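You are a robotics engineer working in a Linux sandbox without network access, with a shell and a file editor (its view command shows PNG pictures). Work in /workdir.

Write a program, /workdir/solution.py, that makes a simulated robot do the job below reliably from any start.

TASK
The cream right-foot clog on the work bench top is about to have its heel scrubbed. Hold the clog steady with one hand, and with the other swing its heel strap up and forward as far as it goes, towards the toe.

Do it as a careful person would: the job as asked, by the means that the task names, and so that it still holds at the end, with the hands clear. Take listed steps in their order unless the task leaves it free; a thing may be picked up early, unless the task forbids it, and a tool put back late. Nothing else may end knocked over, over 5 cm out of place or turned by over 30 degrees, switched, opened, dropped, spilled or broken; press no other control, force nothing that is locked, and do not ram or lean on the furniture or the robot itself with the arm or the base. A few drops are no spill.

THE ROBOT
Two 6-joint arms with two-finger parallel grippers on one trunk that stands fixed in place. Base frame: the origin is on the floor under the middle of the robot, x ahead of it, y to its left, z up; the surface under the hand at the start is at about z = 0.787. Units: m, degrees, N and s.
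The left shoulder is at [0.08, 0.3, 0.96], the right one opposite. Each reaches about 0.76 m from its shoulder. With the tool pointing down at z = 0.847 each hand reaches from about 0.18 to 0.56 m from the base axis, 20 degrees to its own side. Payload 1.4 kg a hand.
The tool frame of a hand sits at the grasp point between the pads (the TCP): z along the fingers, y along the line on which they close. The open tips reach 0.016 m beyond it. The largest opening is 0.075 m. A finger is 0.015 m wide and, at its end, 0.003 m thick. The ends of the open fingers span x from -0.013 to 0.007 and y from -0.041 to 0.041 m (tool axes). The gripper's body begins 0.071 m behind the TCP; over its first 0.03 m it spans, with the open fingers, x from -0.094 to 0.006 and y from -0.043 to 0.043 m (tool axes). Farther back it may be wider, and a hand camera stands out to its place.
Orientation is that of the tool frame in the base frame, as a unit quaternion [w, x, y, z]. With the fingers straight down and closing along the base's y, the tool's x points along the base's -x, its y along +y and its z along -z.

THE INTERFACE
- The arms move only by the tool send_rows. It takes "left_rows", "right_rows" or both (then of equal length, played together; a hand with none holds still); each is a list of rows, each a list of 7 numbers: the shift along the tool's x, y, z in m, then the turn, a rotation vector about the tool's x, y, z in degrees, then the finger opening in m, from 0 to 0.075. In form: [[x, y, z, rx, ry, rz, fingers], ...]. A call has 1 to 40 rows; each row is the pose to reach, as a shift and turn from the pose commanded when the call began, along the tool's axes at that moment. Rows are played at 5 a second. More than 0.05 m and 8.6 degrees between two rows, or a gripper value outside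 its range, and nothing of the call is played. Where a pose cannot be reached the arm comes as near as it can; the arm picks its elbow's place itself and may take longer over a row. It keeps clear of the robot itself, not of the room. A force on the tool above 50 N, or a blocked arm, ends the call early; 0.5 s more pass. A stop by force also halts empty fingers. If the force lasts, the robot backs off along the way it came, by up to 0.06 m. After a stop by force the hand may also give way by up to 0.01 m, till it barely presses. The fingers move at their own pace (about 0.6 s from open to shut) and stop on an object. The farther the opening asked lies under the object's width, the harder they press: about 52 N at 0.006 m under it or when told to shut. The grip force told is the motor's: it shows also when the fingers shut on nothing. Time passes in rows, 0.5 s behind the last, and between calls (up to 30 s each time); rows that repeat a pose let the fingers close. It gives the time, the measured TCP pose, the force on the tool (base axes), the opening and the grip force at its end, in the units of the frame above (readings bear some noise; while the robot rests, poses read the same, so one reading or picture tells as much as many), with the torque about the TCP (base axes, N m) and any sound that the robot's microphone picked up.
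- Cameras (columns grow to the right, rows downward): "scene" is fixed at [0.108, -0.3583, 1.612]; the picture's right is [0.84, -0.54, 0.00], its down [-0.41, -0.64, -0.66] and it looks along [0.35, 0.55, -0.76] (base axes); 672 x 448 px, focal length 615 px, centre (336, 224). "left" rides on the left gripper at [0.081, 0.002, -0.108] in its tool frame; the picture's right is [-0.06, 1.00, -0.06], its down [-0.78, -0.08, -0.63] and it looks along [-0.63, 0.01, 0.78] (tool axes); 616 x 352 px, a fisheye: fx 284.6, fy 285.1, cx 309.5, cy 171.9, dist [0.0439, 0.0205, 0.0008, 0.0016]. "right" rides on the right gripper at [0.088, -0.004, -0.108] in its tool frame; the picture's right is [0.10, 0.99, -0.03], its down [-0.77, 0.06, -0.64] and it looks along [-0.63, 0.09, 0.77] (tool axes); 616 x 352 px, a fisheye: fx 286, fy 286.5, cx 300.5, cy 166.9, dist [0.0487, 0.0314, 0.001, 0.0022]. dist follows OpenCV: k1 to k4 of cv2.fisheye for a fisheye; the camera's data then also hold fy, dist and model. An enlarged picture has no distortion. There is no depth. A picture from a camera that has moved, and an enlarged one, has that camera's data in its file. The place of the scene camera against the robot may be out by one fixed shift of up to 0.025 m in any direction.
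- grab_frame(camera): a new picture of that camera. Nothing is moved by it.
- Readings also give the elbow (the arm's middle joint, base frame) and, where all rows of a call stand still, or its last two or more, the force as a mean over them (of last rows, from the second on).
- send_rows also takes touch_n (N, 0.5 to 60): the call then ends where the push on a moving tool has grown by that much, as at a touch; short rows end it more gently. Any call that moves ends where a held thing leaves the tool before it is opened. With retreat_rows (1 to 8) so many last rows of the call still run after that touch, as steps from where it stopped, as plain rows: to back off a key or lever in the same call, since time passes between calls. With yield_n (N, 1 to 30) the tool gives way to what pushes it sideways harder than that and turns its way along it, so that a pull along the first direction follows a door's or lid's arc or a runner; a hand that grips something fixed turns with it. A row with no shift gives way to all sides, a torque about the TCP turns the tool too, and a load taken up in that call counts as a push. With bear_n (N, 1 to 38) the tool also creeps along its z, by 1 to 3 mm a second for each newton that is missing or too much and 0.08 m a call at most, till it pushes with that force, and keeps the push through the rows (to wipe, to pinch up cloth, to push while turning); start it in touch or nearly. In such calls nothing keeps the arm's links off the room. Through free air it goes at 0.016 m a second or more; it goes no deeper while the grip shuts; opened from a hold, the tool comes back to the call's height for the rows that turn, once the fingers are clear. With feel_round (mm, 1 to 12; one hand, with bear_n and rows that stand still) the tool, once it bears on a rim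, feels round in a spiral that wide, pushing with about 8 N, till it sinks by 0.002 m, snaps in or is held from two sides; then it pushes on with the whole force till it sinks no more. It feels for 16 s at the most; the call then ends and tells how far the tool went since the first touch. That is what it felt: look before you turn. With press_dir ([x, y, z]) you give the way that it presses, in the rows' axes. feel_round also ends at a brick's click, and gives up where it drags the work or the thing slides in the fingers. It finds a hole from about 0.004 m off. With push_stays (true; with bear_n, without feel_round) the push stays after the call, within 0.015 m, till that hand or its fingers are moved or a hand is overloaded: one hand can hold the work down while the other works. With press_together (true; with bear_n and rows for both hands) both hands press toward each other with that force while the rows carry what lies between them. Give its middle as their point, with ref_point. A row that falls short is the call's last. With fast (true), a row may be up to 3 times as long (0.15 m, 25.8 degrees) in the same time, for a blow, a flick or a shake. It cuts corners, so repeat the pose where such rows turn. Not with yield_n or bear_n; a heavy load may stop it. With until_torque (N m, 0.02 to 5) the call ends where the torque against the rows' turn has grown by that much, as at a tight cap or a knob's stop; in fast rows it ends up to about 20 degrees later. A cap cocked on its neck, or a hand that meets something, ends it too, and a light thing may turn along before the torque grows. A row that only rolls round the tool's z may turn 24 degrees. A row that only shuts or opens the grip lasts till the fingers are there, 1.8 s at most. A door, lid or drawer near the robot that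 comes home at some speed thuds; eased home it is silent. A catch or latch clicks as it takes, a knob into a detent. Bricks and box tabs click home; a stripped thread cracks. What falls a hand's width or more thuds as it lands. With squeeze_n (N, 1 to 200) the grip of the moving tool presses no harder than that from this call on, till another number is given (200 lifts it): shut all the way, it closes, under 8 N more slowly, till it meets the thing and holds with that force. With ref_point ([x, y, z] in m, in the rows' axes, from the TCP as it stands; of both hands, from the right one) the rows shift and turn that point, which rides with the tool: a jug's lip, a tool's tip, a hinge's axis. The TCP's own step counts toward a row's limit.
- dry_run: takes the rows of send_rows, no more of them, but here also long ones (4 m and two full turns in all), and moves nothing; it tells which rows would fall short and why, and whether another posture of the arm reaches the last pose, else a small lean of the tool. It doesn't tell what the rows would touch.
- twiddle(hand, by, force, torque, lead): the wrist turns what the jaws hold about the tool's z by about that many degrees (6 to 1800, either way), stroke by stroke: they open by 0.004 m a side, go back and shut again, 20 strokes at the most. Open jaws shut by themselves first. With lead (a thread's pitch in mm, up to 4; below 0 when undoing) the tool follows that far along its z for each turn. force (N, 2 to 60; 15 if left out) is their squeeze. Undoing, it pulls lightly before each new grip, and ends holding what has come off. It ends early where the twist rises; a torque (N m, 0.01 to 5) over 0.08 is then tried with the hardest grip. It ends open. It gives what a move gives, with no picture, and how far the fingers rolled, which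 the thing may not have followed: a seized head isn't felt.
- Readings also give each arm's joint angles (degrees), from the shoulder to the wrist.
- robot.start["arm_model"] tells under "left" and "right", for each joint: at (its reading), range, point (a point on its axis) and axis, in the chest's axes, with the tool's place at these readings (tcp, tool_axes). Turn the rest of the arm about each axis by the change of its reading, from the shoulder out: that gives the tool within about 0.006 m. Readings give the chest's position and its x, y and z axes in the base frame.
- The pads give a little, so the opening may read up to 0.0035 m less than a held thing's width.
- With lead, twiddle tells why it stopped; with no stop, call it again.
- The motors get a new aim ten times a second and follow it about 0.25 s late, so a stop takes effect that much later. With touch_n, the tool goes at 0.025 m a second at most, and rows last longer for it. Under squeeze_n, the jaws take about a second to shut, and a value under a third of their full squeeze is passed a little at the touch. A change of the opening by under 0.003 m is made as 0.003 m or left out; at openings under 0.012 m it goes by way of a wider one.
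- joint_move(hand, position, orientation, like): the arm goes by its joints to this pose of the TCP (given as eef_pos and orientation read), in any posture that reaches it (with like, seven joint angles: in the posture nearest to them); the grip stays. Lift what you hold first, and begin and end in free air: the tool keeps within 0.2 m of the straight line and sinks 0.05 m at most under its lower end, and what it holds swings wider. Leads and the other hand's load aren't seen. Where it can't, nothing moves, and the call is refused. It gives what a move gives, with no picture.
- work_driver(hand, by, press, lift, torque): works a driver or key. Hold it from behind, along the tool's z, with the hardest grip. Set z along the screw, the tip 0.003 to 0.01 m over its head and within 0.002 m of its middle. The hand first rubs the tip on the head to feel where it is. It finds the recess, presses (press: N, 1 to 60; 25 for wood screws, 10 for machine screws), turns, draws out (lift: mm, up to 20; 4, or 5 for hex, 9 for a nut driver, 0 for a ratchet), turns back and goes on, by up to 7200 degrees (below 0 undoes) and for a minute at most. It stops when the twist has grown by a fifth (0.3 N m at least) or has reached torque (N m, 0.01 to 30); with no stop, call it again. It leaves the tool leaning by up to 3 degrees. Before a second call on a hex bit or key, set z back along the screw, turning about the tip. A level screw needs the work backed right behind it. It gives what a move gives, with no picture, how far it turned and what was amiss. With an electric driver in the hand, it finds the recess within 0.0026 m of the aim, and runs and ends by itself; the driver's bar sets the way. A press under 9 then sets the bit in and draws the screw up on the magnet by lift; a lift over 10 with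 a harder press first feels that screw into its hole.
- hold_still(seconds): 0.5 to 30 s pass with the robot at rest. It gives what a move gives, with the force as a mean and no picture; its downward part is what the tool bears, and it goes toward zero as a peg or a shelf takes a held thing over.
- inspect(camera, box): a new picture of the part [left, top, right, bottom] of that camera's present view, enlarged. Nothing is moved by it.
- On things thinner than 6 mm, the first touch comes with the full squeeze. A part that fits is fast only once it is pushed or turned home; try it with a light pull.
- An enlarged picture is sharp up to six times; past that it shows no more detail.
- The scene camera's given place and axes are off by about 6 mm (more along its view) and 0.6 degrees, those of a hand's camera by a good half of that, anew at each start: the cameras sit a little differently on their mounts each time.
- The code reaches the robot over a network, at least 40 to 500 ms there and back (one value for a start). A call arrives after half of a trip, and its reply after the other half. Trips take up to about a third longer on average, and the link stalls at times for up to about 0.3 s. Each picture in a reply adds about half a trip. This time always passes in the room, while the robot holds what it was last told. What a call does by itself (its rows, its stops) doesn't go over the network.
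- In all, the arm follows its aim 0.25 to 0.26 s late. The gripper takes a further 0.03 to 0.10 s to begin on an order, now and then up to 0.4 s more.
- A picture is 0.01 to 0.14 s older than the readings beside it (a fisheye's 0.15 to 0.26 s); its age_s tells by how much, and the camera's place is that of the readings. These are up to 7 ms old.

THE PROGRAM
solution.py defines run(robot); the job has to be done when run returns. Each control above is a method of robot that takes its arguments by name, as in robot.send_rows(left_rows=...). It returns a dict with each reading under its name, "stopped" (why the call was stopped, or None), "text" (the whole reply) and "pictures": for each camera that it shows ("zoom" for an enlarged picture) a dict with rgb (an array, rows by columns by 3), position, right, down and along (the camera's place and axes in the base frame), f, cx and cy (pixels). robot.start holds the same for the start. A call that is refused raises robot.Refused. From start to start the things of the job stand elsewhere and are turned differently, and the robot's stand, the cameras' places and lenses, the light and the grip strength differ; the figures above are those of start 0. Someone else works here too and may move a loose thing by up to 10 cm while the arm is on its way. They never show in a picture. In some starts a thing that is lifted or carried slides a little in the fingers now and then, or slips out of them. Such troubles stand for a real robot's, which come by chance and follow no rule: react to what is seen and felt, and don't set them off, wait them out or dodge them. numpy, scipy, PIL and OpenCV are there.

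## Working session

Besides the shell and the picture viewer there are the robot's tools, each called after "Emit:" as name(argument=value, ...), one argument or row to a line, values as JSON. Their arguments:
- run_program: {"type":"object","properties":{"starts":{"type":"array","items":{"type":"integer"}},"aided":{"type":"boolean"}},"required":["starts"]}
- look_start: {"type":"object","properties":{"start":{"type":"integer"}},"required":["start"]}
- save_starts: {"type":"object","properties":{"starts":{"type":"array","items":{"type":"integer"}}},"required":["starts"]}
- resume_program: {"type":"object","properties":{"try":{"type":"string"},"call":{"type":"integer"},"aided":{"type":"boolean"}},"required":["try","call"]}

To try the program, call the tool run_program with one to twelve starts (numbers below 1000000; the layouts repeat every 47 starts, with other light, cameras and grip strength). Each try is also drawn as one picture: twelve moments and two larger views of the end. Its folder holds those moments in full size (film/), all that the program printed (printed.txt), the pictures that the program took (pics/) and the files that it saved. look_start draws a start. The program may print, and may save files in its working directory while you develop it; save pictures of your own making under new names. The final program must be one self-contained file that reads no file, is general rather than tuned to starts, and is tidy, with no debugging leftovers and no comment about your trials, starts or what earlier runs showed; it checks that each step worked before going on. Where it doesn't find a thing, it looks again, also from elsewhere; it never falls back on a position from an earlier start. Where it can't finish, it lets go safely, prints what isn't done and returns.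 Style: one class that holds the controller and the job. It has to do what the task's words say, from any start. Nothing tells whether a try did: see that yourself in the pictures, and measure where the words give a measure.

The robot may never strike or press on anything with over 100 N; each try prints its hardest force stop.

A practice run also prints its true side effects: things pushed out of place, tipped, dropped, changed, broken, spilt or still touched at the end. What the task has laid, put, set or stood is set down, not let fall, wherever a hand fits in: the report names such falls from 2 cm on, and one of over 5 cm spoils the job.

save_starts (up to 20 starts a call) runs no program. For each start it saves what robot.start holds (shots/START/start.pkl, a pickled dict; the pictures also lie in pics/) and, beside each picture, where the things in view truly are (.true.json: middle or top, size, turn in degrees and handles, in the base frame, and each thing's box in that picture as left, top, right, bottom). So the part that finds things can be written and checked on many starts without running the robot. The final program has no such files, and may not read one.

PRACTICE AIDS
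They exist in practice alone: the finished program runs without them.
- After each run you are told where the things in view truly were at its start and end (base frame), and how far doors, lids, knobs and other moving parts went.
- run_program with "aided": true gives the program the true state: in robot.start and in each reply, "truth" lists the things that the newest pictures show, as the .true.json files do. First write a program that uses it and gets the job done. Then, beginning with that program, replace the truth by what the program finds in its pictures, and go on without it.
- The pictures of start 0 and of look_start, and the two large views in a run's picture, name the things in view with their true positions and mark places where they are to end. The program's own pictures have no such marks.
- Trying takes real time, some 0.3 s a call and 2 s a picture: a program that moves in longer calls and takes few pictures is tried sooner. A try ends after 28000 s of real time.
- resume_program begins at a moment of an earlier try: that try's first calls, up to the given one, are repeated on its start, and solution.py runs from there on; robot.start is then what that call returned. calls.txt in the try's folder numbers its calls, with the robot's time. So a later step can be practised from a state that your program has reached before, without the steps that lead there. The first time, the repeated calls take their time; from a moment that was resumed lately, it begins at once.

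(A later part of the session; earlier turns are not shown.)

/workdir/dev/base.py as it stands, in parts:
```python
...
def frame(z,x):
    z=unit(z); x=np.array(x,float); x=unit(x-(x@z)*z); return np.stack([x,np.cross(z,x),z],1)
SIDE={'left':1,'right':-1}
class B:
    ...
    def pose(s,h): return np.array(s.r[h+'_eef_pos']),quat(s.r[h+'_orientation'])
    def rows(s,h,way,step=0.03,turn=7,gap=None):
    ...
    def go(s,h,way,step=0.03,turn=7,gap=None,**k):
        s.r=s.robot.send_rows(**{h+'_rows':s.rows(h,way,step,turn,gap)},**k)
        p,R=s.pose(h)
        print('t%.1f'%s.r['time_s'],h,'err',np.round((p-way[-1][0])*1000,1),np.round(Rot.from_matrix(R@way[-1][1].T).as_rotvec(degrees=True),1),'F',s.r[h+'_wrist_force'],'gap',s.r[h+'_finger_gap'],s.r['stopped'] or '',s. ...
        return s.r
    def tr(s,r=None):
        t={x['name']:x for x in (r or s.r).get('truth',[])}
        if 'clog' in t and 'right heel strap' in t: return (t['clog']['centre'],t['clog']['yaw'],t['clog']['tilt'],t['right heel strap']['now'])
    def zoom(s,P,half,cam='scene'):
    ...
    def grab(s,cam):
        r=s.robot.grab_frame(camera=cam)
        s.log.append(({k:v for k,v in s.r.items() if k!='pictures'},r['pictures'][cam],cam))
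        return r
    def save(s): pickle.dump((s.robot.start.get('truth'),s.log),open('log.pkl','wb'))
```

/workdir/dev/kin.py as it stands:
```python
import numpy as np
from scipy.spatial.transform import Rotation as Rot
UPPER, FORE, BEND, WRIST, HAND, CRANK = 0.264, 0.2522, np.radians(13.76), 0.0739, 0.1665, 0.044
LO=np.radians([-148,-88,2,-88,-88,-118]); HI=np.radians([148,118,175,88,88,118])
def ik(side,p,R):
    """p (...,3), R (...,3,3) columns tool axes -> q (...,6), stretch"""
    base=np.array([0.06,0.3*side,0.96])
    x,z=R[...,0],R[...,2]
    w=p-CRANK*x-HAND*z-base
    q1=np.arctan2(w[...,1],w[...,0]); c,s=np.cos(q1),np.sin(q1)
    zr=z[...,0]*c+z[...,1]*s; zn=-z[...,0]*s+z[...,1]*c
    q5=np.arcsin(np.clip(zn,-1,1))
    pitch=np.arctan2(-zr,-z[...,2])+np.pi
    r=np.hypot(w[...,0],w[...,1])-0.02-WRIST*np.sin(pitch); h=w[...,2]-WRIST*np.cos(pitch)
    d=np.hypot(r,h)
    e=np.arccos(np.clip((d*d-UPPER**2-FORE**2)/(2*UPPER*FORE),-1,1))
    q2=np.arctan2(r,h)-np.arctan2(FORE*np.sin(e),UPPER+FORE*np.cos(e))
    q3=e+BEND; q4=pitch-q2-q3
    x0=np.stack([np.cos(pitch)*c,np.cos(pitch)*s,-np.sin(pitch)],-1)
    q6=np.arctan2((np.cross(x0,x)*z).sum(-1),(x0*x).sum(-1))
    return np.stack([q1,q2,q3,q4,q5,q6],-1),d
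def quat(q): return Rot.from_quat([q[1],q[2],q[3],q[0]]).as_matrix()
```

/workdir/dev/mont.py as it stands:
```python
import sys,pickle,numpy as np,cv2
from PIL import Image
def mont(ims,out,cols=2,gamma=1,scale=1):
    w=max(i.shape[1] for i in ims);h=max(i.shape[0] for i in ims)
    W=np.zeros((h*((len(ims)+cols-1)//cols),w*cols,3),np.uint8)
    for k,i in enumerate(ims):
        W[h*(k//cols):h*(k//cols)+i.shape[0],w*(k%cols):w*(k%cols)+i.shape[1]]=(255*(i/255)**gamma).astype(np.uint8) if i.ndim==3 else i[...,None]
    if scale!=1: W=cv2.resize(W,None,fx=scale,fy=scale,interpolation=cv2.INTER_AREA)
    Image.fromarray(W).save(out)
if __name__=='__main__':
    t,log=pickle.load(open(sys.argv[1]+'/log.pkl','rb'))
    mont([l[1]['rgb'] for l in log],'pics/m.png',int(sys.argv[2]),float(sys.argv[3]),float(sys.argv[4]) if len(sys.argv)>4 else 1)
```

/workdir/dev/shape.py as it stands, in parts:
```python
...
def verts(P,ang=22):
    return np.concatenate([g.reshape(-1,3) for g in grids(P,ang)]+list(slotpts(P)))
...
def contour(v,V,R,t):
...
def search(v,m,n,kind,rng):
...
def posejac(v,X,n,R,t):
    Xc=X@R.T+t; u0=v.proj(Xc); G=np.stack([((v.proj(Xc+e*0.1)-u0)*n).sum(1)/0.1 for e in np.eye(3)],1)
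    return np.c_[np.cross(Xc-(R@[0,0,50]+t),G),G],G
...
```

```bash
cd /workdir/dev && cat >> kin.py <<'E'
def fk(side,q):
    q1,q2,q3,q4,q5,q6=q
    A=Rot.from_euler('z',q1).as_matrix(); pitch=q2+q3+q4
    d=lambda a:A@[np.sin(a),0,np.cos(a)]
    w=np.array([0.06,0.3*side,0.96])+A@[0.02,0,0]+UPPER*d(q2)+FORE*d(q2+q3-BEND)+WRIST*d(pitch)
    R=A@Rot.from_euler('YXZ',[pitch,-q5,q6]).as_matrix()
    return w+R@[CRANK,0,HAND],R
E
cat > cal.py <<'E'
from shape import *
from kin import *
from scipy.optimize import least_squares
np.set_printoptions(suppress=True,linewidth=150,precision=2)
P,views=pickle.load(open('fit.pkl','rb')); V=verts(P)
for st in ('h30','h27','h0'):
    vs=[v for v in views if v.name.startswith(st+'_') and v.q>0.73]
    for v in vs:
        v.hand=v.name.split('_')[-1]; v.k=int(v.hand=='right'); v.sd=1-2*v.k
        p,R=np.array(v.read[v.hand+'_eef_pos']),quat(v.read[v.hand+'_orientation'])
        v.qq=ik(v.sd,p,R)[0]; v.mp=R.T@(v.pos-p); v.mR=R.T@v.R.T
        assert np.abs(fk(v.sd,v.qq)[0]-p).max()<1e-6 and np.abs(fk(v.sd,v.qq)[1]-R).max()<1e-6
        R0,t0=v.true; v.Rw=v.R.T@R0; v.o=v.R.T@t0*v.s+v.pos*1; 
        e,m,n,kind,_=contour(v,V,v.Rm,v.t); d,w=search(v,m,n,kind,3); J,_=posejac(v,V[e].mean(1),n,v.Rm,v.t)
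        C=np.linalg.inv(J.T@(J*(w/(1+d*d))[:,None]))*1.5**2
        v.W=np.linalg.cholesky(np.linalg.inv(C)).T
    def res(x,show=False):
        out=[x[:3]/.05,x[3:4]/.01,x[4:5]/.05,x[5:17]/.03,np.ravel(x[17:29].reshape(2,6)/([.004]*3+[.002]*3)),x[29:]/SL]
        for i,v in enumerate(vs):
            p,R=fk(v.sd,v.qq+x[5+6*v.k:11+6*v.k]+x[29+6*i:35+6*i]); m=x[17+6*v.k:23+6*v.k]
            Rc=(R@Rot.from_rotvec(m[:3]).as_matrix()@v.mR).T; pc=p+R@(v.mp+m[3:])
            Rw=Rot.from_euler('z',x[3]).as_matrix()@v.Rw; s=v.s*(1+x[4])
            Rp=Rc@Rw; tp=Rc@(v.o+x[:3]-pc)/s
            r=np.r_[Rot.from_matrix(v.Rm@Rp.T).as_rotvec(),v.Rm@[0,0,50]+v.t-Rp@[0,0,50]-tp]
            out.append(v.W@r)
            if show: print(v.name,np.degrees(x[29+6*i:35+6*i]),(p-fk(v.sd,v.qq+x[5+6*v.k:11+6*v.k])[0])*1000,'%.1f'%np.linalg.norm(v.W@r))
        return np.concatenate(out)
    SL=0.003
    r=least_squares(res,np.zeros(29+6*len(vs)),x_scale=0.01); x=r.x; sd=np.sqrt(np.diag(np.linalg.inv(r.jac.T@r.jac)))
    print(st,'chi2/dof',2*r.cost/6/len(vs),'pos',x[:3]*1000,sd[:3]*1000,'scale',x[4]*100,sd[4]*100,'\noffs',np.degrees(x[5:17]),'\nmount',x[17:29]*1000)
    if st=='h30': res(x,True)
E
python3 cal.py
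```

```text
h30 chi2/dof 1.473690690241138 pos [-12.21  17.53   3.26] [1.27 2.07 1.62] scale 0.3928179723088915 0.4428003673442456 
offs [ 1.94  0.02 -0.03  4.68 -0.15  0.98  2.85 -0.31 -0.25 -0.21 -2.26 -1.43] 
mount [ 1.79  0.69  1.54 -0.24 -2.49  6.36 -0.67 -8.52 -1.18 -1.11  1.5  -2.1 ]
h30_0_left [-0.08 -0.08  0.    0.05 -0.05 -0.05] [-0.23 -0.73  0.62] 1.6
h30_1_left [-0.07  0.2   0.07 -0.02 -0.22 -0.1 ] [-0.5  -0.96 -2.15] 1.3
h30_2_left [-0.05 -0.21  0.06  0.1   0.04  0.13] [-0.64 -0.06  0.86] 1.6
h30_3_left [ 0.1   0.06  0.06  0.08  0.11 -0.13] [-0.18  0.96 -1.16] 2.1
h30_4_left [ 0.06  0.01 -0.06 -0.05  0.21 -0.05] [ 0.24  1.14 -0.17] 4.5
h30_6_left [-0.01 -0.11 -0.02 -0.06  0.05  0.1 ] [0.49 0.16 0.99] 2.3
h30_7_left [ 0.07  0.12 -0.11 -0.05 -0.14  0.11] [ 0.68 -0.28 -0.33] 1.5
h30_8_right [-0.12 -0.03 -0.05 -0.02 -0.09  0.13] [ 1.   -0.98  0.51] 1.6
h30_9_right [ 0.17  0.08  0.01 -0.03  0.01  0.11] [-0.97  1.26 -0.72] 1.6
h30_10_right [ 0.03  0.07  0.    0.03  0.   -0.08] [-0.19  0.18 -0.61] 1.9
h30_11_right [-0.11 -0.03  0.04  0.06 -0.06  0.03] [ 0.43 -0.99 -0.15] 1.6
h30_12_right [-0.21 -0.07 -0.03 -0.   -0.02 -0.01] [ 1.   -1.75  0.81] 1.2
h30_13_right [ 0.11 -0.12 -0.04 -0.03  0.05 -0.06] [-0.12  1.06  1.43] 1.5
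h30_14_right [ 0.13 -0.1   0.06  0.03 -0.04 -0.08] [-0.85  0.52  0.42] 2.2
h30_15_right [ 0.02  0.21  0.01 -0.04  0.12 -0.05] [-0.15  0.28 -2.1 ] 2.2
h27 chi2/dof 1.1987367379940845 pos [ 0.77  9.45 -2.51] [2.06 3.29 3.53] scale -2.6258490202042823 0.5427314593703372 
offs [ 1.28  1.28 -0.92  2.57  0.35 -1.85  1.41  0.05  0.49 -1.92 -1.16 -0.59] 
mount [-0.27 -4.98 -1.84  1.42  2.78 -1.89 -0.05 -0.86  0.06 -2.58 -0.25  1.46]
h0 chi2/dof 0.5729020399164463 pos [-9.44 -2.36  6.92] [1.88 2.8  3.47] scale -1.8898037732970945 0.5957672882829768 
offs [ 0.13 -0.48  0.75  1.24 -2.02  0.86  0.33 -1.41  1.05  1.53 -1.07  1.27] 
mount [-2.13 -3.15 -0.14 -0.01  0.81  0.29  2.92  1.64 -0.11  1.37  0.93 -0.43]
```

```bash
cd /workdir
cat > dev/e3.py <<'E'
def run(robot):
    b=B(robot)
    t={x['name']:x for x in robot.start['truth']}
    o=np.array([*t['clog']['centre'][:2],t['clog']['foot_top_z'][0]]); C=Rot.from_euler('z',t['clog']['yaw'],degrees=True).as_matrix()
    W=lambda p:o+C@p
    hold=robot.start['pictures']['scene']['position'][0]>0.5
    if hold:
        Rh=frame([0.45,0.55,-0.7],[-0.6,-0.6,-0.5])
        ph=W([0.08,0,0.075])-0.016*Rh[:,2]
        print(np.degrees(ik(-1,ph,Rh)[0]))
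        b.go('right',[(ph+[-0.05,-0.1,0.1],Rh),(ph+[0,0,0.04],Rh)],gap=0.03); b.go('right',[(ph+[0,0,0.025],Rh)])
        p,R=b.pose('right')
        r=b.r=robot.send_rows(right_rows=[[0,0,0,0,0,0,0.03]]*20,bear_n=10,push_stays=True,press_dir=[float(v) for v in R.T@[0,0,-1]])
        print([l for l in r['text'].split('\n') if not l.startswith(('left','chest'))],ph,b.tr())
    R=frame([0.65,-0.65,-0.3],[-0.7,-0.7,0.3])
    def at(a,back=0):
        S=Rot.from_euler('y',a,degrees=True).as_matrix()
        return W(np.array([-0.0253,0,0.0547])+S@[-0.097,0.022,-0.018])-(back-0.002)*R[:,2]-[0.002,0.004,-0.004]
    print(np.degrees(ik(1,at(20),R)[0]))
    b.go('left',[(at(16,0.08)+[0,0,0.03],R),(at(16,0.05),R)],gap=0); b.go('left',[(at(16,0.04),R)]); b.go('left',[(at(16),R)],step=0.01)
    b.zoom(W([0,0,0.08]),0.14)
    for a in range(28,150,12):
        b.go('left',[(at(a-6),R),(at(a),R)],step=0.006)
        if a in (52,88,124,148): b.zoom(W([0,0,0.08]),0.14)
    b.go('left',[(at(110,0.05),R)],step=0.01)
    print(b.tr(b.zoom(W([0,0,0.08]),0.14)))
    b.save()
E
cat dev/kin.py dev/base.py dev/e3.py > solution.py
```

```text
(no output)
```

Emit:
run_program(
  starts=[0,47],
  aided=true,
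)

```text
start 0: the program ran to its end; ended at 25 s after 21 calls; force stops 0; side effects: clog was pushed out of place; picture: runs/008_start0/film.png
truly, at the start (base frame, m): clog middle [0.5, 0.026, 0.836], turned -4.0 degrees; right heel strap middle [0.417, 0.029, 0.865], turned to 22.0 degrees (shut 8.0, open 135.0); shoe brush middle [0.815, -0.256, 0.799], turned 31.0 degrees
truly, at the end (base frame, m): clog middle [0.641, -0.009, 0.836], turned -9.0 degrees; right heel strap middle [0.558, 0.002, 0.865], turned to 22.0 degrees (shut 8.0, open 135.0); shoe brush middle [0.815, -0.256, 0.799], turned 31.0 degrees
truly, parts that move: right heel strap turns from 8 (shut) to 135 (open) degrees: 22 at the start, 22 to 22 on the way, 22 at the end
[-24.04624254  34.5458963  155.4335629  -80.71659861 -19.87489831
 -99.29583773]
t3.8 left err [-1.   0.7  3.3] [ 0.1 -0.3  0.1] F [-0.3, 1.1, 5.4] gap 0.0  ([0.5, 0.026, 0.836], -4.0, 0, 22.0)
t4.5 left err [-0.3 -0.7 -0.9] [ 0.   0.2 -0.1] F [-0.2, 1.7, 3.3] gap 0.0  ([0.5, 0.026, 0.836], -4.0, 0, 22.0)
t5.9 left err [0.5 0.8 2.1] [-0.2 -0.3 -0.1] F [-1.8, 2.1, 3.3] gap 0.0  ([0.5, 0.026, 0.836], -4.0, 0, 22.0)
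t7.3 left err [-1.1  0.1 -7.4] [ 0.3  0.7 -0.1] F [-0.6, 0.8, -4.2] gap 0.0  ([0.5, 0.026, 0.836], -4.0, 0, 22.0)
t8.9 left err [-1.6 -0.7 -3. ] [0.3 0.8 0.2] F [-1.0, -0.3, -2.9] gap 0.0  ([0.505, 0.025, 0.843], -3.0, 6, 22.0)
t10.4 left err [ 0.5 -0.1 -1.2] [-0.1  0.1  0. ] F [-1.4, 0.6, -5.2] gap 0.0  ([0.514, 0.024, 0.851], -4.0, 12, 22.0)
t11.8 left err [-1.2  0.5 -0.3] [-0.2  0.2  0.3] F [-0.5, -0.7, -3.8] gap 0.0  ([0.522, 0.022, 0.857], -5.0, 17, 22.0)
t13.2 left err [-0.1 -0.2  0.9] [ 0.2 -0.3 -0.1] F [0.0, -0.6, -3.2] gap 0.0  ([0.536, 0.018, 0.862], -8.0, 21, 22.0)
t14.7 left err [-0.3 -0.2  7.9] [-0.2 -0.9 -0. ] F [-4.2, 0.5, 0.4] gap 0.0  ([0.549, 0.015, 0.868], -12.0, 26, 22.0)
t16.3 left err [ 0.4  0.4 -0.7] [ 0.1  0.1 -0. ] F [-3.9, 1.1, 0.8] gap 0.0  ([0.573, 0.012, 0.865], -12.0, 23, 22.0)
t17.7 left err [ 0.2 -0.7  1.3] [-0.1  0.  -0.1] F [-6.5, 0.9, 2.5] gap 0.0  ([0.593, 0.009, 0.865], -12.0, 23, 22.0)
t19.0 left err [0.4 0.1 0.6] [-0.1  0.  -0.1] F [-4.0, 0.4, 0.9] gap 0.0  ([0.615, 0.005, 0.862], -13.0, 21, 22.0)
t20.4 left err [-0.2  0.4 -0.7] [-0.  -0.1  0. ] F [-7.3, 1.6, 1.8] gap 0.0  ([0.635, 0.001, 0.857], -13.0, 17, 22.0)
t21.8 left err [ 0.  -0.1 -0.1] [-0.1  0.2 -0. ] F [-5.2, 1.1, 2.5] gap 0.0  ([0.653, -0.005, 0.851], -15.0, 13, 22.0)
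t24.6 left err [ 5.5 -1.7 -4.8] [0.2 0.1 0.3] F [3.7, -2.0, -2.0] gap 0.0  ([0.641, -0.009, 0.836], -9.0, 0, 22.0)
([0.641, -0.009, 0.836], -9.0, 0, 22.0)

start 47: the program ran to its end; ended at 45 s after 24 calls; force stops 0; side effects: clog is still touched; picture: runs/008_start47/film.png
truly, at the start (base frame, m): clog middle [0.5, 0.026, 0.836], turned -4.0 degrees; right heel strap middle [0.417, 0.029, 0.865], turned to 22.0 degrees (shut 8.0, open 135.0); shoe brush middle [0.815, -0.256, 0.799], turned 31.0 degrees
truly, at the end (base frame, m): clog middle [0.551, 0.032, 0.836], turned -24.0 degrees; right heel strap middle [0.477, 0.062, 0.872], turned to 29.2 degrees (shut 8.0, open 135.0); shoe brush middle [0.815, -0.256, 0.799], turned 31.0 degrees; cleaning cloth middle [0.926, -0.131, 0.794], its own corners [[0.816, -0.009, 0.792], [0.914, -0.28, 0.796], [0.912, -0.271, 0.811], [0.826, -0.01, 0.798]], 49% lying open; plastic tub middle [0.981, 0.072, 0.812], turned -63.0 degrees; detail brush middle [0.996, 0.1, 0.823], turned -65.0 degrees
truly, parts that move: right heel strap turns from 8 (shut) to 135 (open) degrees: 22 at the start, 22 to 29.6 on the way, 29.2 at the end
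.2] gap 0.0304  ([0.5, 0.026, 0.836], -4.0, 0, 22.0)
['time_s: 9.3', 'right_eef_pos: [0.5968, 0.0254, 0.8736]', 'right_orientation: [0.411, -0.354, 0.819, 0.188]', 'right_wrist_force: [-6.2, -3.4, 4.7]', 'right_mean force: [0.35, -0.24, 4.74]', 'right_still pressing with: 10', 'right_moment: [0.08, 0.0, -0.04]', 'right_finger_gap: 0.0304', 'right_grip_force: 0.0', 'right_joint angles: [27.7, 51.2, 0.0, 69.1, 7.7, 73.7, -11.1]', 'right_elbow: [0.2598, -0.195, 1.1249]', "right joints allow a turn about the tool's z of: [130.0, -100.0]"] [0.57258706 0.0115974  0.87322811] ([0.5, 0.026, 0.836], -4.0, 0, 22.0)
[-24.04624254  34.5458963  155.4335629  -80.71659861 -19.87489831
 -99.29583773]
t13.3 left err [-1.5  1.1  1.3] [ 0.4 -0.1 -0.2] F [-0.3, 1.7, 4.3] gap 0.0  ([0.501, 0.026, 0.839], -4.0, 2, 22.0)
t14.3 left err [ 0. -0. -1.] [-0.3  0.1 -0. ] F [1.2, 2.1, 4.0] gap 0.0  ([0.501, 0.026, 0.839], -4.0, 2, 22.0)
t15.9 left err [ 1.4 -1.   4.6] [-0.4 -0.7 -0.2] F [-0.3, 1.0, 3.3] gap 0.0  ([0.501, 0.026, 0.839], -4.0, 2, 22.0)
t17.6 left err [-0.5  0.2 -7. ] [0.5 0.7 0.3] F [0.6, -0.7, -3.9] gap 0.0  ([0.5, 0.026, 0.838], -4.0, 1, 22.0)
t19.4 left err [-4.8 -0.8 -6.9] [ 0.5  1.7 -0.4] F [-1.5, -1.0, -4.4] gap 0.0  ([0.5, 0.024, 0.842], -4.0, 5, 22.0)
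t21.3 left err [-1.  -0.8  1.7] [-0.3 -0.2 -0.4] F [-1.2, -0.9, -3.4] gap 0.0  ([0.503, 0.022, 0.854], -5.0, 15, 22.0)
t23.2 left err [-7.2 -0.8 -8.5] [ 0.5  1.7 -1.2] F [-3.8, -0.7, -4.0] gap 0.0  ([0.504, 0.019, 0.859], -4.0, 18, 22.0)
t25.2 left err [-9.3 -0.6 -6.3] [ 0.6  1.9 -1.2] F [-6.4, 2.2, -3.4] gap 0.0  ([0.51, 0.018, 0.866], -6.0, 22, 22.1)
t27.1 left err [ 5.5  4.3 13.1] [-0.8 -1.9  0.9] F [-8.5, 3.6, 0.4] gap 0.0  ([0.523, 0.022, 0.878], -16.0, 34, 22.2)
t29.2 left err [-6.  -3.8 18.7] [-2.4 -1.3 -2.6] F [-14.1, 6.7, 5.1] gap 0.0  ([0.528, 0.018, 0.881], -16.0, 39, 23.1)
t31.4 left err [-16.7 -12.9  27.9] [-4.7 -1.3 -6.4] F [-22.8, 9.9, 12.1] gap 0.0  ([0.534, 0.012, 0.884], -15.0, 44, 24.9)
t34.1 left err [-18.1 -12.7  23.2] [-3.5 -2.8 -6.8] F [-26.5, 11.0, 14.1] gap 0.0  ([0.552, 0.007, 0.879], -18.0, 43, 25.1)
t37.0 left err [ 34.2  61.  -54.2] [ 9.   4.5 16.1] F [-6.5, 3.6, 1.9] gap 0.0  ([0.575, 0.031, 0.848], -41.0, 9, 29.6)
t41.0 left err [10.9  0.9  4.2] [ 1.4 -2.   2.6] F [-4.0, 2.6, 1.6] gap 0.0  ([0.552, 0.032, 0.836], -24.0, 0, 29.6)
t44.6 left err [ 2.5 -3.2 -4.5] [-0.5  0.1 -0.5] F [5.9, -1.5, -3.8] gap 0.0  ([0.551, 0.032, 0.836], -24.0, 0, 29.2)
([0.551, 0.032, 0.836], -24.0, 0, 29.2)
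```

```bash
cd /workdir && python3 dev/mont.py runs/008_start47 3 0.7 0.8; head -c 700 runs/008_start47/printed.txt
```

```text
[ 27.66458949  50.10511367  66.02520713  20.81902812  16.19395963
 -11.53694005]
t3.6 right err [ 0.1 -1.5  4.8] [ 0.3 -0.6  0.3] F [-9.6, -5.8, -0.8] gap 0.0304  ([0.5, 0.026, 0.836], -4.0, 0, 22.0)
t4.6 right err [1.4 0.1 5.4] [ 0.4 -0.4 -0.1] F [3.6, 0.7, 3.2] gap 0.0304  ([0.5, 0.026, 0.836], -4.0, 0, 22.0)
['time_s: 9.3', 'right_eef_pos: [0.5968, 0.0254, 0.8736]', 'right_orientation: [0.411, -0.354, 0.819, 0.188]', 'right_wrist_force: [-6.2, -3.4, 4.7]', 'right_mean force: [0.35, -0.24, 4.74]', 'right_still pressing with: 10', 'right_moment: [0.08, 0.0, -0.04]', 'right_finger_gap: 0.0304', 'right_grip_force: 0.0', 'right_joint angles: [27.7, 51.2, 0.0, 69.1, 7.7, 73.7, -11.1]', 'right_e
```

View /workdir/pics/m.png

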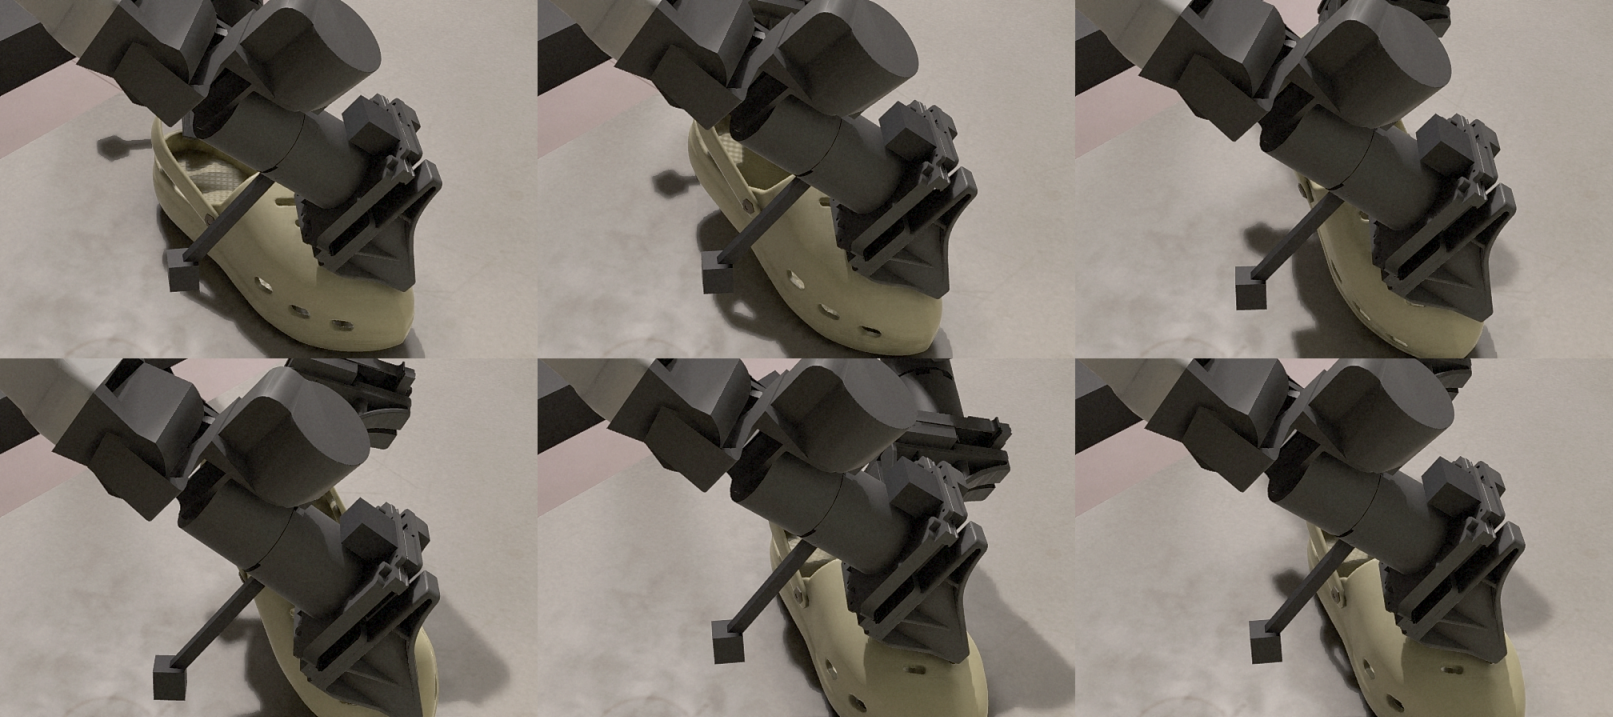

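```bash
cd /workdir
cat >> dev/base.py <<'E'
class A(B):
    """absolute commands"""
    def __init__(s,robot):
        super().__init__(robot); s.cmd={}; s.data=[]
    def jm(s,h,p,R):
        q=Rot.from_matrix(R).as_quat()
        s.r=s.robot.joint_move(hand=h,position=[float(v) for v in p],orientation=[float(v) for v in q[[3,0,1,2]]]); s.cmd[h]=(np.array(p),R)
        s.data.append((h,s.cmd[h],s.r))
    def to(s,h,way,step=0.03,gap=None,quiet=False,**k):
        f=s.pose; s.pose=lambda h:s.cmd[h]; rows=s.rows(h,way,step,7,gap); s.pose=f
        s.r=s.robot.send_rows(**{h+'_rows':rows+rows[-1:]*3},**k); s.cmd[h]=(np.array(way[-1][0]),way[-1][1]); s.data.append((h,s.cmd[h],s.r))
        p,R=s.pose(h)
        if not quiet: print(h[0],np.round((p-way[-1][0])*1000),np.round(Rot.from_matrix(R@way[-1][1].T).as_rotvec(degrees=True),1),'F',np.round(s.r.get(h+'_mean force',0),1),s.r['stopped'] or '',s.tr())
    def save(s): pickle.dump((s.robot.start.get('truth'),s.log),open('log.pkl','wb')); pickle.dump(s.data,open('data.pkl','wb'))
def jac(sd,q):
    p,R=fk(sd,q); J=np.zeros((6,6))
    for i in range(6):
        p2,R2=fk(sd,q+1e-5*np.eye(6)[i]); J[:,i]=np.r_[p2-p,Rot.from_matrix(R2@R.T).as_rotvec()]/1e-5
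    return J
KP=np.array([80,80,80,40,10,10.])
def lean(sd,p,R,F):
    q=ik(sd,p,R)[0]; return fk(sd,q+jac(sd,q).T@np.r_[F,np.cross(0.014*R[:,2],F)]/KP)
E
cat > dev/e4.py <<'E'
def run(robot):
    b=A(robot)
    t={x['name']:x for x in robot.start['truth']}
    o=np.array([*t['clog']['centre'][:2],t['clog']['foot_top_z'][0]]); C=Rot.from_euler('z',t['clog']['yaw'],degrees=True).as_matrix()
    W=lambda p:o+C@p
    Rh=frame([0.45,0.75,-0.5],[-0.8,0.5,-0.1])
    ph=W([-0.095,-0.015,0.045])-0.016*Rh[:,2]+[.004,.004,.004]
    R=frame([0.45,-0.85,-0.25],[-0.8,-0.5,0.1])
    def at(a,back=0):
        S=Rot.from_euler('y',a,degrees=True).as_matrix()
        return W(np.array([-0.0253,0,0.0547])+S@[-0.088,0.027,-0.016])-(back-0.002)*R[:,2]-[0.002,0.004,-0.004]
    b.go('right',[(b.pose('right')[0]+[0,0,.07],b.pose('right')[1])],gap=0);b.go('left',[(b.pose('left')[0]+[0,0,.07],b.pose('left')[1])],gap=0)
    b.jm('right',ph-0.15*Rh[:,2],Rh); b.jm('left',at(16,0.15),R)
    b.to('left',[(at(16,0.06),R)],quiet=True)
    for a in range(28,150,24): b.to('left',[(at(a-18,.06),R),(at(a-12,.06),R),(at(a-6,.06),R),(at(a,.06),R)][(2 if a==28 else 0):],step=0.006)
    b.to('left',[(at(16,0.07),R)],quiet=True)
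    b.to('right',[(ph-0.04*Rh[:,2],Rh)],quiet=True); b.to('right',[(ph,Rh)],step=.01)
    b.zoom(W([-0.05,0,0.08]),0.12)
    for f in (6,12,18): b.to('right',[lean(-1,ph,Rh,np.array([0,0,-f]))],step=.005)
    b.to('left',[(at(18),R)],step=0.01)
    b.zoom(W([-0.05,0,0.08]),0.12)
    for a in range(28,150,24):
        b.to('left',[(at(a-18),R),(at(a-12),R),(at(a-6),R),(at(a),R)][(2 if a==28 else 0):],step=0.006)
        if a in (52,100,148): b.zoom(W([0,0,0.08]),0.14)
    b.to('left',[(at(110,0.05),R)],step=0.01)
    print(b.tr(b.zoom(W([0,0,0.08]),0.14)))
    b.save()
E
cat dev/kin.py dev/base.py dev/e4.py > solution.py
```

```text
(no output)
```

Emit:
run_program(
  starts=[0,47],
  aided=true,
)

```text
start 0: the program ran to its end; ended at 59 s after 31 calls; force stops 0; side effects: clog was pushed out of place; clog is still touched; clog strap is still touched; picture: runs/009_start0/film.png
truly, at the start (base frame, m): clog middle [0.5, 0.026, 0.836], turned -4.0 degrees; right heel strap middle [0.417, 0.029, 0.865], turned to 22.0 degrees (shut 8.0, open 135.0); shoe brush middle [0.815, -0.256, 0.799], turned 31.0 degrees
truly, at the end (base frame, m): clog middle [0.534, 0.005, 0.844], turned -18.0 degrees; right heel strap middle [0.452, 0.025, 0.871], turned to 25.6 degrees (shut 8.0, open 135.0)
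truly, parts that move: right heel strap turns from 8 (shut) to 135 (open) degrees: 22 at the start, 22 to 25.6 on the way, 25.6 at the end
t1.2 right err [-1.   0.1 -6.7] [-0.   0.9 -0. ] F [-0.5, 0.6, -2.4] gap 0.0  ([0.5, 0.026, 0.836], -4.0, 0, 22.0)
t2.3 left err [-2.8 -0.1 -6.5] [-0.1  1.1  0. ] F [-2.0, 0.5, -3.8] gap 0.0  ([0.5, 0.026, 0.836], -4.0, 0, 22.0)
l [-2.  1. -3.] [-0.1  0.5 -0. ] F [-0.3  0.1 -4. ]  ([0.5, 0.026, 0.836], -4.0, 0, 22.0)
l [-2.  0. -4.] [-0.   0.7  0. ] F [-0.4  0.  -3.5]  ([0.5, 0.026, 0.836], -4.0, 0, 22.0)
l [-1.  0. -2.] [0.1 0.3 0.1] F [-1.3 -0.1 -2. ]  ([0.5, 0.026, 0.836], -4.0, 0, 22.0)
l [-1. -0.  2.] [-0.1 -0.5  0.1] F [-4.8  0.   1.2]  ([0.5, 0.026, 0.836], -4.0, 0, 22.0)
l [-2. -1.  3.] [ 0.  -0.5  0.2] F [-4.3  0.   1.3]  ([0.5, 0.026, 0.836], -4.0, 0, 22.0)
l [-2. -1.  2.] [0.  0.1 0.3] F [-4.3  0.1  1.9]  ([0.5, 0.026, 0.836], -4.0, 0, 22.0)
r [-4. -3.  1.] [-0.4  0.2  0.3] F [-2.7 -2.4  2.4]  ([0.501, 0.027, 0.836], -4.0, 0, 22.0)
r [ 9. 10. 27.] [ 4.2 -3.6  1.2] F [-1.3 -1.4  5.3]  ([0.504, 0.029, 0.836], -5.0, 0, 22.0)
r [19. 22. 52.] [ 8.6 -7.1  2.1] F [-2.5 -2.1 10.4]  ([0.504, 0.029, 0.836], -5.0, 0, 22.0)
r [32. 35. 75.] [ 12.9 -10.4   3. ] F [-3.7 -3.  14. ]  ([0.505, 0.03, 0.836], -5.0, 0, 22.0)
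l [-1.  1.  2.] [ 0.  -0.2 -0. ] F [-1.5  1.3  3.1]  ([0.505, 0.029, 0.837], -5.0, 0, 22.0)
l [-4.  1. -8.] [0.5 1.  0.1] F [-0.4  0.7 -4.3]  ([0.505, 0.029, 0.837], -5.0, 1, 22.0)
l [-19.   4. -37.] [3.  8.  0.3] F [ -2.5  -0.5 -10. ]  ([0.508, 0.028, 0.837], -6.0, 2, 22.1)
l [-30.   3. -56.] [ 4.7 12.4 -0. ] F [-5.9 -1.  -9. ]  ([0.523, 0.02, 0.841], -8.0, 4, 23.1)
l [-37.  -1. -60.] [ 5.  13.  -0.9] F [-11.6  -0.2  -6.7]  ([0.543, -0.002, 0.838], -16.0, 2, 24.4)
l [-45.  -8. -51.] [ 2.7 12.4 -4.3] F [-14.8   1.4  -3.8]  ([0.56, -0.026, 0.839], -24.0, 2, 25.3)
l [-47. -12. -36.] [ 0.8 10.7 -6.9] F [-14.8   1.6  -0.4]  ([0.571, -0.047, 0.84], -32.0, 5, 25.5)
l [-1.  0. -7.] [0.8 0.9 0.5] F [ 0.7 -0.8 -3. ]  ([0.534, 0.005, 0.844], -18.0, 7, 25.6)
([0.534, 0.005, 0.844], -18.0, 7, 25.6)

start 47: the program ran to its end; ended at 66 s after 31 calls; force stops 0; side effects: clog was pushed out of place; picture: runs/009_start47/film.png
truly, at the start (base frame, m): clog middle [0.5, 0.026, 0.836], turned -4.0 degrees; right heel strap middle [0.417, 0.029, 0.865], turned to 22.0 degrees (shut 8.0, open 135.0); shoe brush middle [0.815, -0.256, 0.799], turned 31.0 degrees
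truly, at the end (base frame, m): clog middle [0.503, -0.011, 0.836], turned -72.0 degrees; right heel strap middle [0.475, 0.068, 0.863], turned to 20.6 degrees (shut 8.0, open 135.0)
truly, parts that move: right heel strap turns from 8 (shut) to 135 (open) degrees: 22 at the start, 20.6 to 22 on the way, 20.6 at the end
t1.2 right err [-2.  -0.2 -5.1] [-0.   1.   0.1] F [-1.6, -0.4, -1.6] gap 0.0  ([0.5, 0.026, 0.836], -4.0, 0, 22.0)
t2.6 left err [-1.8  0.3 -5.3] [-0.   0.9 -0. ] F [-3.0, -0.4, -3.0] gap 0.0  ([0.5, 0.026, 0.836], -4.0, 0, 22.0)
l [-2.  1. -3.] [ 0.1  0.5 -0. ] F [-0.4 -0.2 -3.5]  ([0.458, -0.046, 0.836], -28.0, 0, 22.0)
l [-2.  1. -4.] [ 0.1  0.6 -0.1] F [ 0.  -0.2 -3.9]  ([0.458, -0.046, 0.836], -28.0, 0, 22.0)
l [-2.  1. -2.] [-0.   0.2  0. ] F [-1.5  0.2 -1.2]  ([0.458, -0.046, 0.836], -28.0, 0, 22.0)
l [-1. -0.  3.] [-0.1 -0.4 -0. ] F [-4.3  0.4  1.2]  ([0.458, -0.046, 0.836], -28.0, 0, 22.0)
l [-1. -0.  3.] [-0.  -0.3  0.1] F [-4.5  0.3  1.4]  ([0.458, -0.046, 0.836], -28.0, 0, 22.0)
l [-1. -0.  3.] [0.  0.1 0.2] F [-4.3 -0.2  1.5]  ([0.458, -0.046, 0.836], -28.0, 0, 22.0)
r [-4. -2. -0.] [-0.1  0.4  0.4] F [-2.7 -2.6  3. ]  ([0.486, -0.019, 0.836], -55.0, 0, 21.1)
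r [3. 2. 6.] [ 0.9 -0.8  0.1] F [ 0.2 -0.6  1.9]  ([0.486, -0.019, 0.836], -56.0, 0, 21.1)
r [ 6.  5. 13.] [ 1.8 -1.5  0.3] F [-0.7 -1.7  4.3]  ([0.486, -0.019, 0.836], -56.0, 0, 21.1)
r [18. 18. 37.] [ 6.2 -5.1  1. ] F [ 0.1 -0.6  8.8]  ([0.486, -0.019, 0.836], -56.0, 0, 21.1)
l [-1.  1.  2.] [ 0.1 -0.1 -0. ] F [-1.7  1.5  3.5]  ([0.486, -0.019, 0.836], -56.0, 0, 21.1)
l [-3.  1. -4.] [ 0.2  0.7 -0.1] F [-0.2  0.8 -3.6]  ([0.486, -0.019, 0.837], -56.0, 0, 21.1)
l [-3.  0. -7.] [0.3 1.2 0.1] F [-1.1 -0.6 -3.5]  ([0.494, -0.022, 0.849], -58.0, 9, 21.1)
l [-3. -0. -6.] [0.2 0.9 0.3] F [-1.3 -0.4 -1.8]  ([0.505, -0.025, 0.859], -65.0, 18, 21.1)
l [-1. -1.  2.] [-0.1  0.   0.2] F [-5.2  0.2  1.8]  ([0.517, -0.024, 0.867], -72.0, 25, 21.1)
l [-2. -0.  4.] [-0.1 -0.2  0.1] F [-5.1  0.7  1.5]  ([0.53, -0.029, 0.868], -80.0, 24, 21.1)
l [-1. -0.  4.] [-0.  -0.3  0.1] F [-5.   0.6  1.9]  ([0.546, -0.041, 0.86], -89.0, 18, 21.1)
l [ 2. -1. -3.] [0.2 0.4 0.3] F [ 4.1 -1.3 -2.2]  ([0.503, -0.011, 0.836], -72.0, 0, 20.6)
([0.503, -0.011, 0.836], -72.0, 0, 20.6)
```

```bash
cd /workdir && python3 dev/mont.py runs/009_start0 3 0.7 0.8; cd dev; cat > kfit.py <<'E'
from kin import *
import pickle,sys
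exec(open('base.py').read())
np.set_printoptions(suppress=True,linewidth=150,precision=2)
for d in sys.argv[1:]:
  for hh in SIDE:
    X=[];Y=[]
    for h,cmd,r in pickle.load(open(d+'/data.pkl','rb')):
        if h+'_mean force' not in r or h!=hh: continue
        sd=SIDE[h]; q=ik(sd,np.array(r[h+'_eef_pos']),quat(r[h+'_orientation']))[0]; qc=ik(sd,*cmd)[0]
        X.append(q-qc); Y.append(jac(sd,q).T@np.r_[r[h+'_mean force'],r[h+'_moment']])
    X=np.array(X);Y=np.array(Y); print(hh,(X*Y).sum(0)/(X*X).sum(0))
    if d==sys.argv[1]: print(np.c_[np.degrees(X),Y][-9:])
for h,cmd,r in pickle.load(open(d+'/data.pkl','rb'))[:4]: print(h,r['time_s'],[(x['centre'],x['yaw']) for x in r['truth'] if x['name']=='clog'])
E
python3 kfit.py ../runs/009_start0 ../runs/009_start47
```

```text
left [108.8   91.06  78.4   12.66  19.71  11.07]
[[-0.12  0.31 -0.11 -0.14  0.46 -0.22 -0.05 -0.15 -0.25 -0.05  0.08 -0.09]
 [ 0.08 -0.6   0.47  0.02 -0.08  0.18  0.04 -0.87 -0.   -0.29 -0.35 -0.12]
 [ 0.02  1.    0.56 -0.29  0.12  0.2   0.08  1.56  1.02  0.63  0.18  0.26]
 [-0.27  2.4   2.06  4.63  0.87  0.75 -0.72  3.98  3.19  1.71  0.39  0.31]
 [-0.97  2.74  3.08  8.25  1.54  1.28 -1.78  3.98  4.08  1.78 -0.15  0.32]
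 [-1.48  2.08  3.92  9.18  1.39  1.87 -2.93  3.8   5.36  2.07 -0.97  0.37]
 [-1.75  1.75  3.8   8.45 -2.32  1.69 -3.33  2.95  5.38  1.89 -1.73  0.34]
 [-1.82  1.07  3.11  7.73 -5.19  1.65 -3.32  1.64  4.28  1.4  -2.1   0.18]
 [-0.1   0.27  0.41  0.75  0.85  0.57 -0.1   1.22  0.69  0.33  0.38  0.1 ]]
right [-37.04  73.22  64.33   9.54  11.6    9.94]
[[ -0.19  -0.84   0.41   0.75   0.22  -0.63   0.03  -0.5    0.49   0.1    0.36  -0.01]
 [ -0.16  -0.95   0.75   0.79   0.25  -0.55   0.12  -0.56   0.56   0.11   0.43  -0.01]
 [ -0.12  -1.64  -0.6   -3.28   2.17   0.95   0.03  -1.98  -0.84  -0.56   0.5    0.19]
 [ -0.04  -2.88  -1.24  -7.16   4.22   2.26   0.09  -3.94  -1.78  -1.23   0.88   0.42]
 [ -0.15  -4.06  -2.2  -10.26   6.48   3.19   0.21  -5.31  -2.29  -1.68   1.25   0.56]]
left [ 64.9   75.04  76.33 -16.    -6.86   5.29]
right [ 1.72 81.1  95.21 15.6  13.05 14.38]
right 4.3 [([0.5, 0.026, 0.836], -4.0)]
left 6.2 [([0.5, 0.026, 0.836], -4.0)]
left 8.3 [([0.458, -0.046, 0.836], -28.0)]
left 10.5 [([0.458, -0.046, 0.836], -28.0)]
```

View /workdir/pics/m.png

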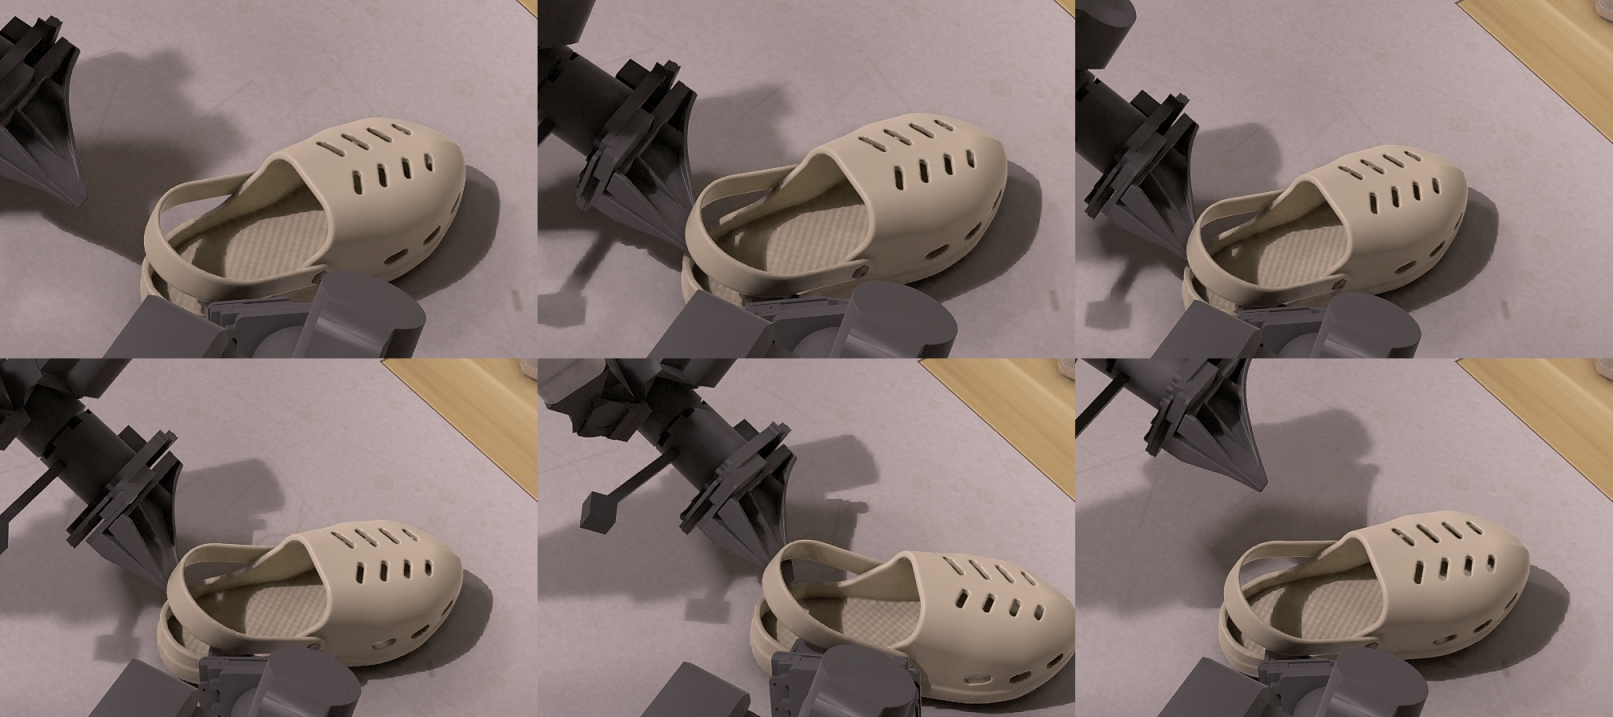

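```bash
cd /workdir
sed -i 's/KP=np.array(\[80,80,80,40,10,10.\])/KP=np.array([80,80,80,10,10,10.])/' dev/base.py
cat > dev/e5.py <<'E'
def run(robot):
    b=A(robot)
    def tru():
        t={x['name']:x for x in b.r['truth']}
        o=np.array([*t['clog']['centre'][:2],t['clog']['foot_top_z'][0]]); C=Rot.from_euler('z',t['clog']['yaw'],degrees=True).as_matrix()
        return o,C,t['right heel strap']['now']
    o,C,_=tru()
    W=lambda p:o+C@p
    Rh=frame([0.6,0.6,-0.5],[-0.7,0.7,-0.1])
    ph=W([-0.108,-0.015,0.042])-0.016*Rh[:,2]+[.004,.004,.004]
    R=frame([0.45,-0.85,-0.2],[-0.8,-0.5,0.1])
    def at(a,back=0):
        S=Rot.from_euler('y',a,degrees=True).as_matrix()
        return W(np.array([-0.0253,0,0.0547])+S@[-0.088,0.027,-0.016])-(back-0.002)*R[:,2]-[0.002,0.004,-0.004]
    b.go('right',[(b.pose('right')[0]+[0,0,.07],b.pose('right')[1])],gap=0);b.go('left',[(b.pose('left')[0]+[0,0,.07],b.pose('left')[1])],gap=0)
    b.jm('right',ph-0.15*Rh[:,2],Rh); b.jm('left',at(16,0.15),R)
    b.to('left',[(at(16,0.06),R)],quiet=True)
    b.to('right',[(ph-0.04*Rh[:,2]+[0,0,.005],Rh)],quiet=True); b.to('right',[(ph+[0,0,.008],Rh)],step=.01)
    b.grab('left'); b.grab('right')
    for f in (8,16,24): b.to('right',[lean(-1,ph,Rh,np.array([0,0,-f]))],step=.008)
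    b.to('left',[(at(18),R)],step=0.01)
    b.grab('left'); b.grab('right')
    f=6; a0=22
    for i in range(16):
        a=tru()[2]
        if a-a0<4: f+=2
        a0=a
        T=C@[np.sin(np.radians(a)),0,np.cos(np.radians(a))]
        if a>35: b.to('right',[lean(-1,ph,Rh,np.array([0,0,-24])-T*[.7,.7,0]*f)],step=.008,quiet=True)
        print(f,end=' '); b.to('left',[lean(1,at(a+5),R,f*T)],step=0.006)
        if f>26 or a>130: break
        if i%4==3: b.zoom(W([0,0,0.08]),0.14)
    b.zoom(W([0,0,0.08]),0.14)
    b.save()
E
cat dev/kin.py dev/base.py dev/e5.py > solution.py
```

```text
(no output)
```

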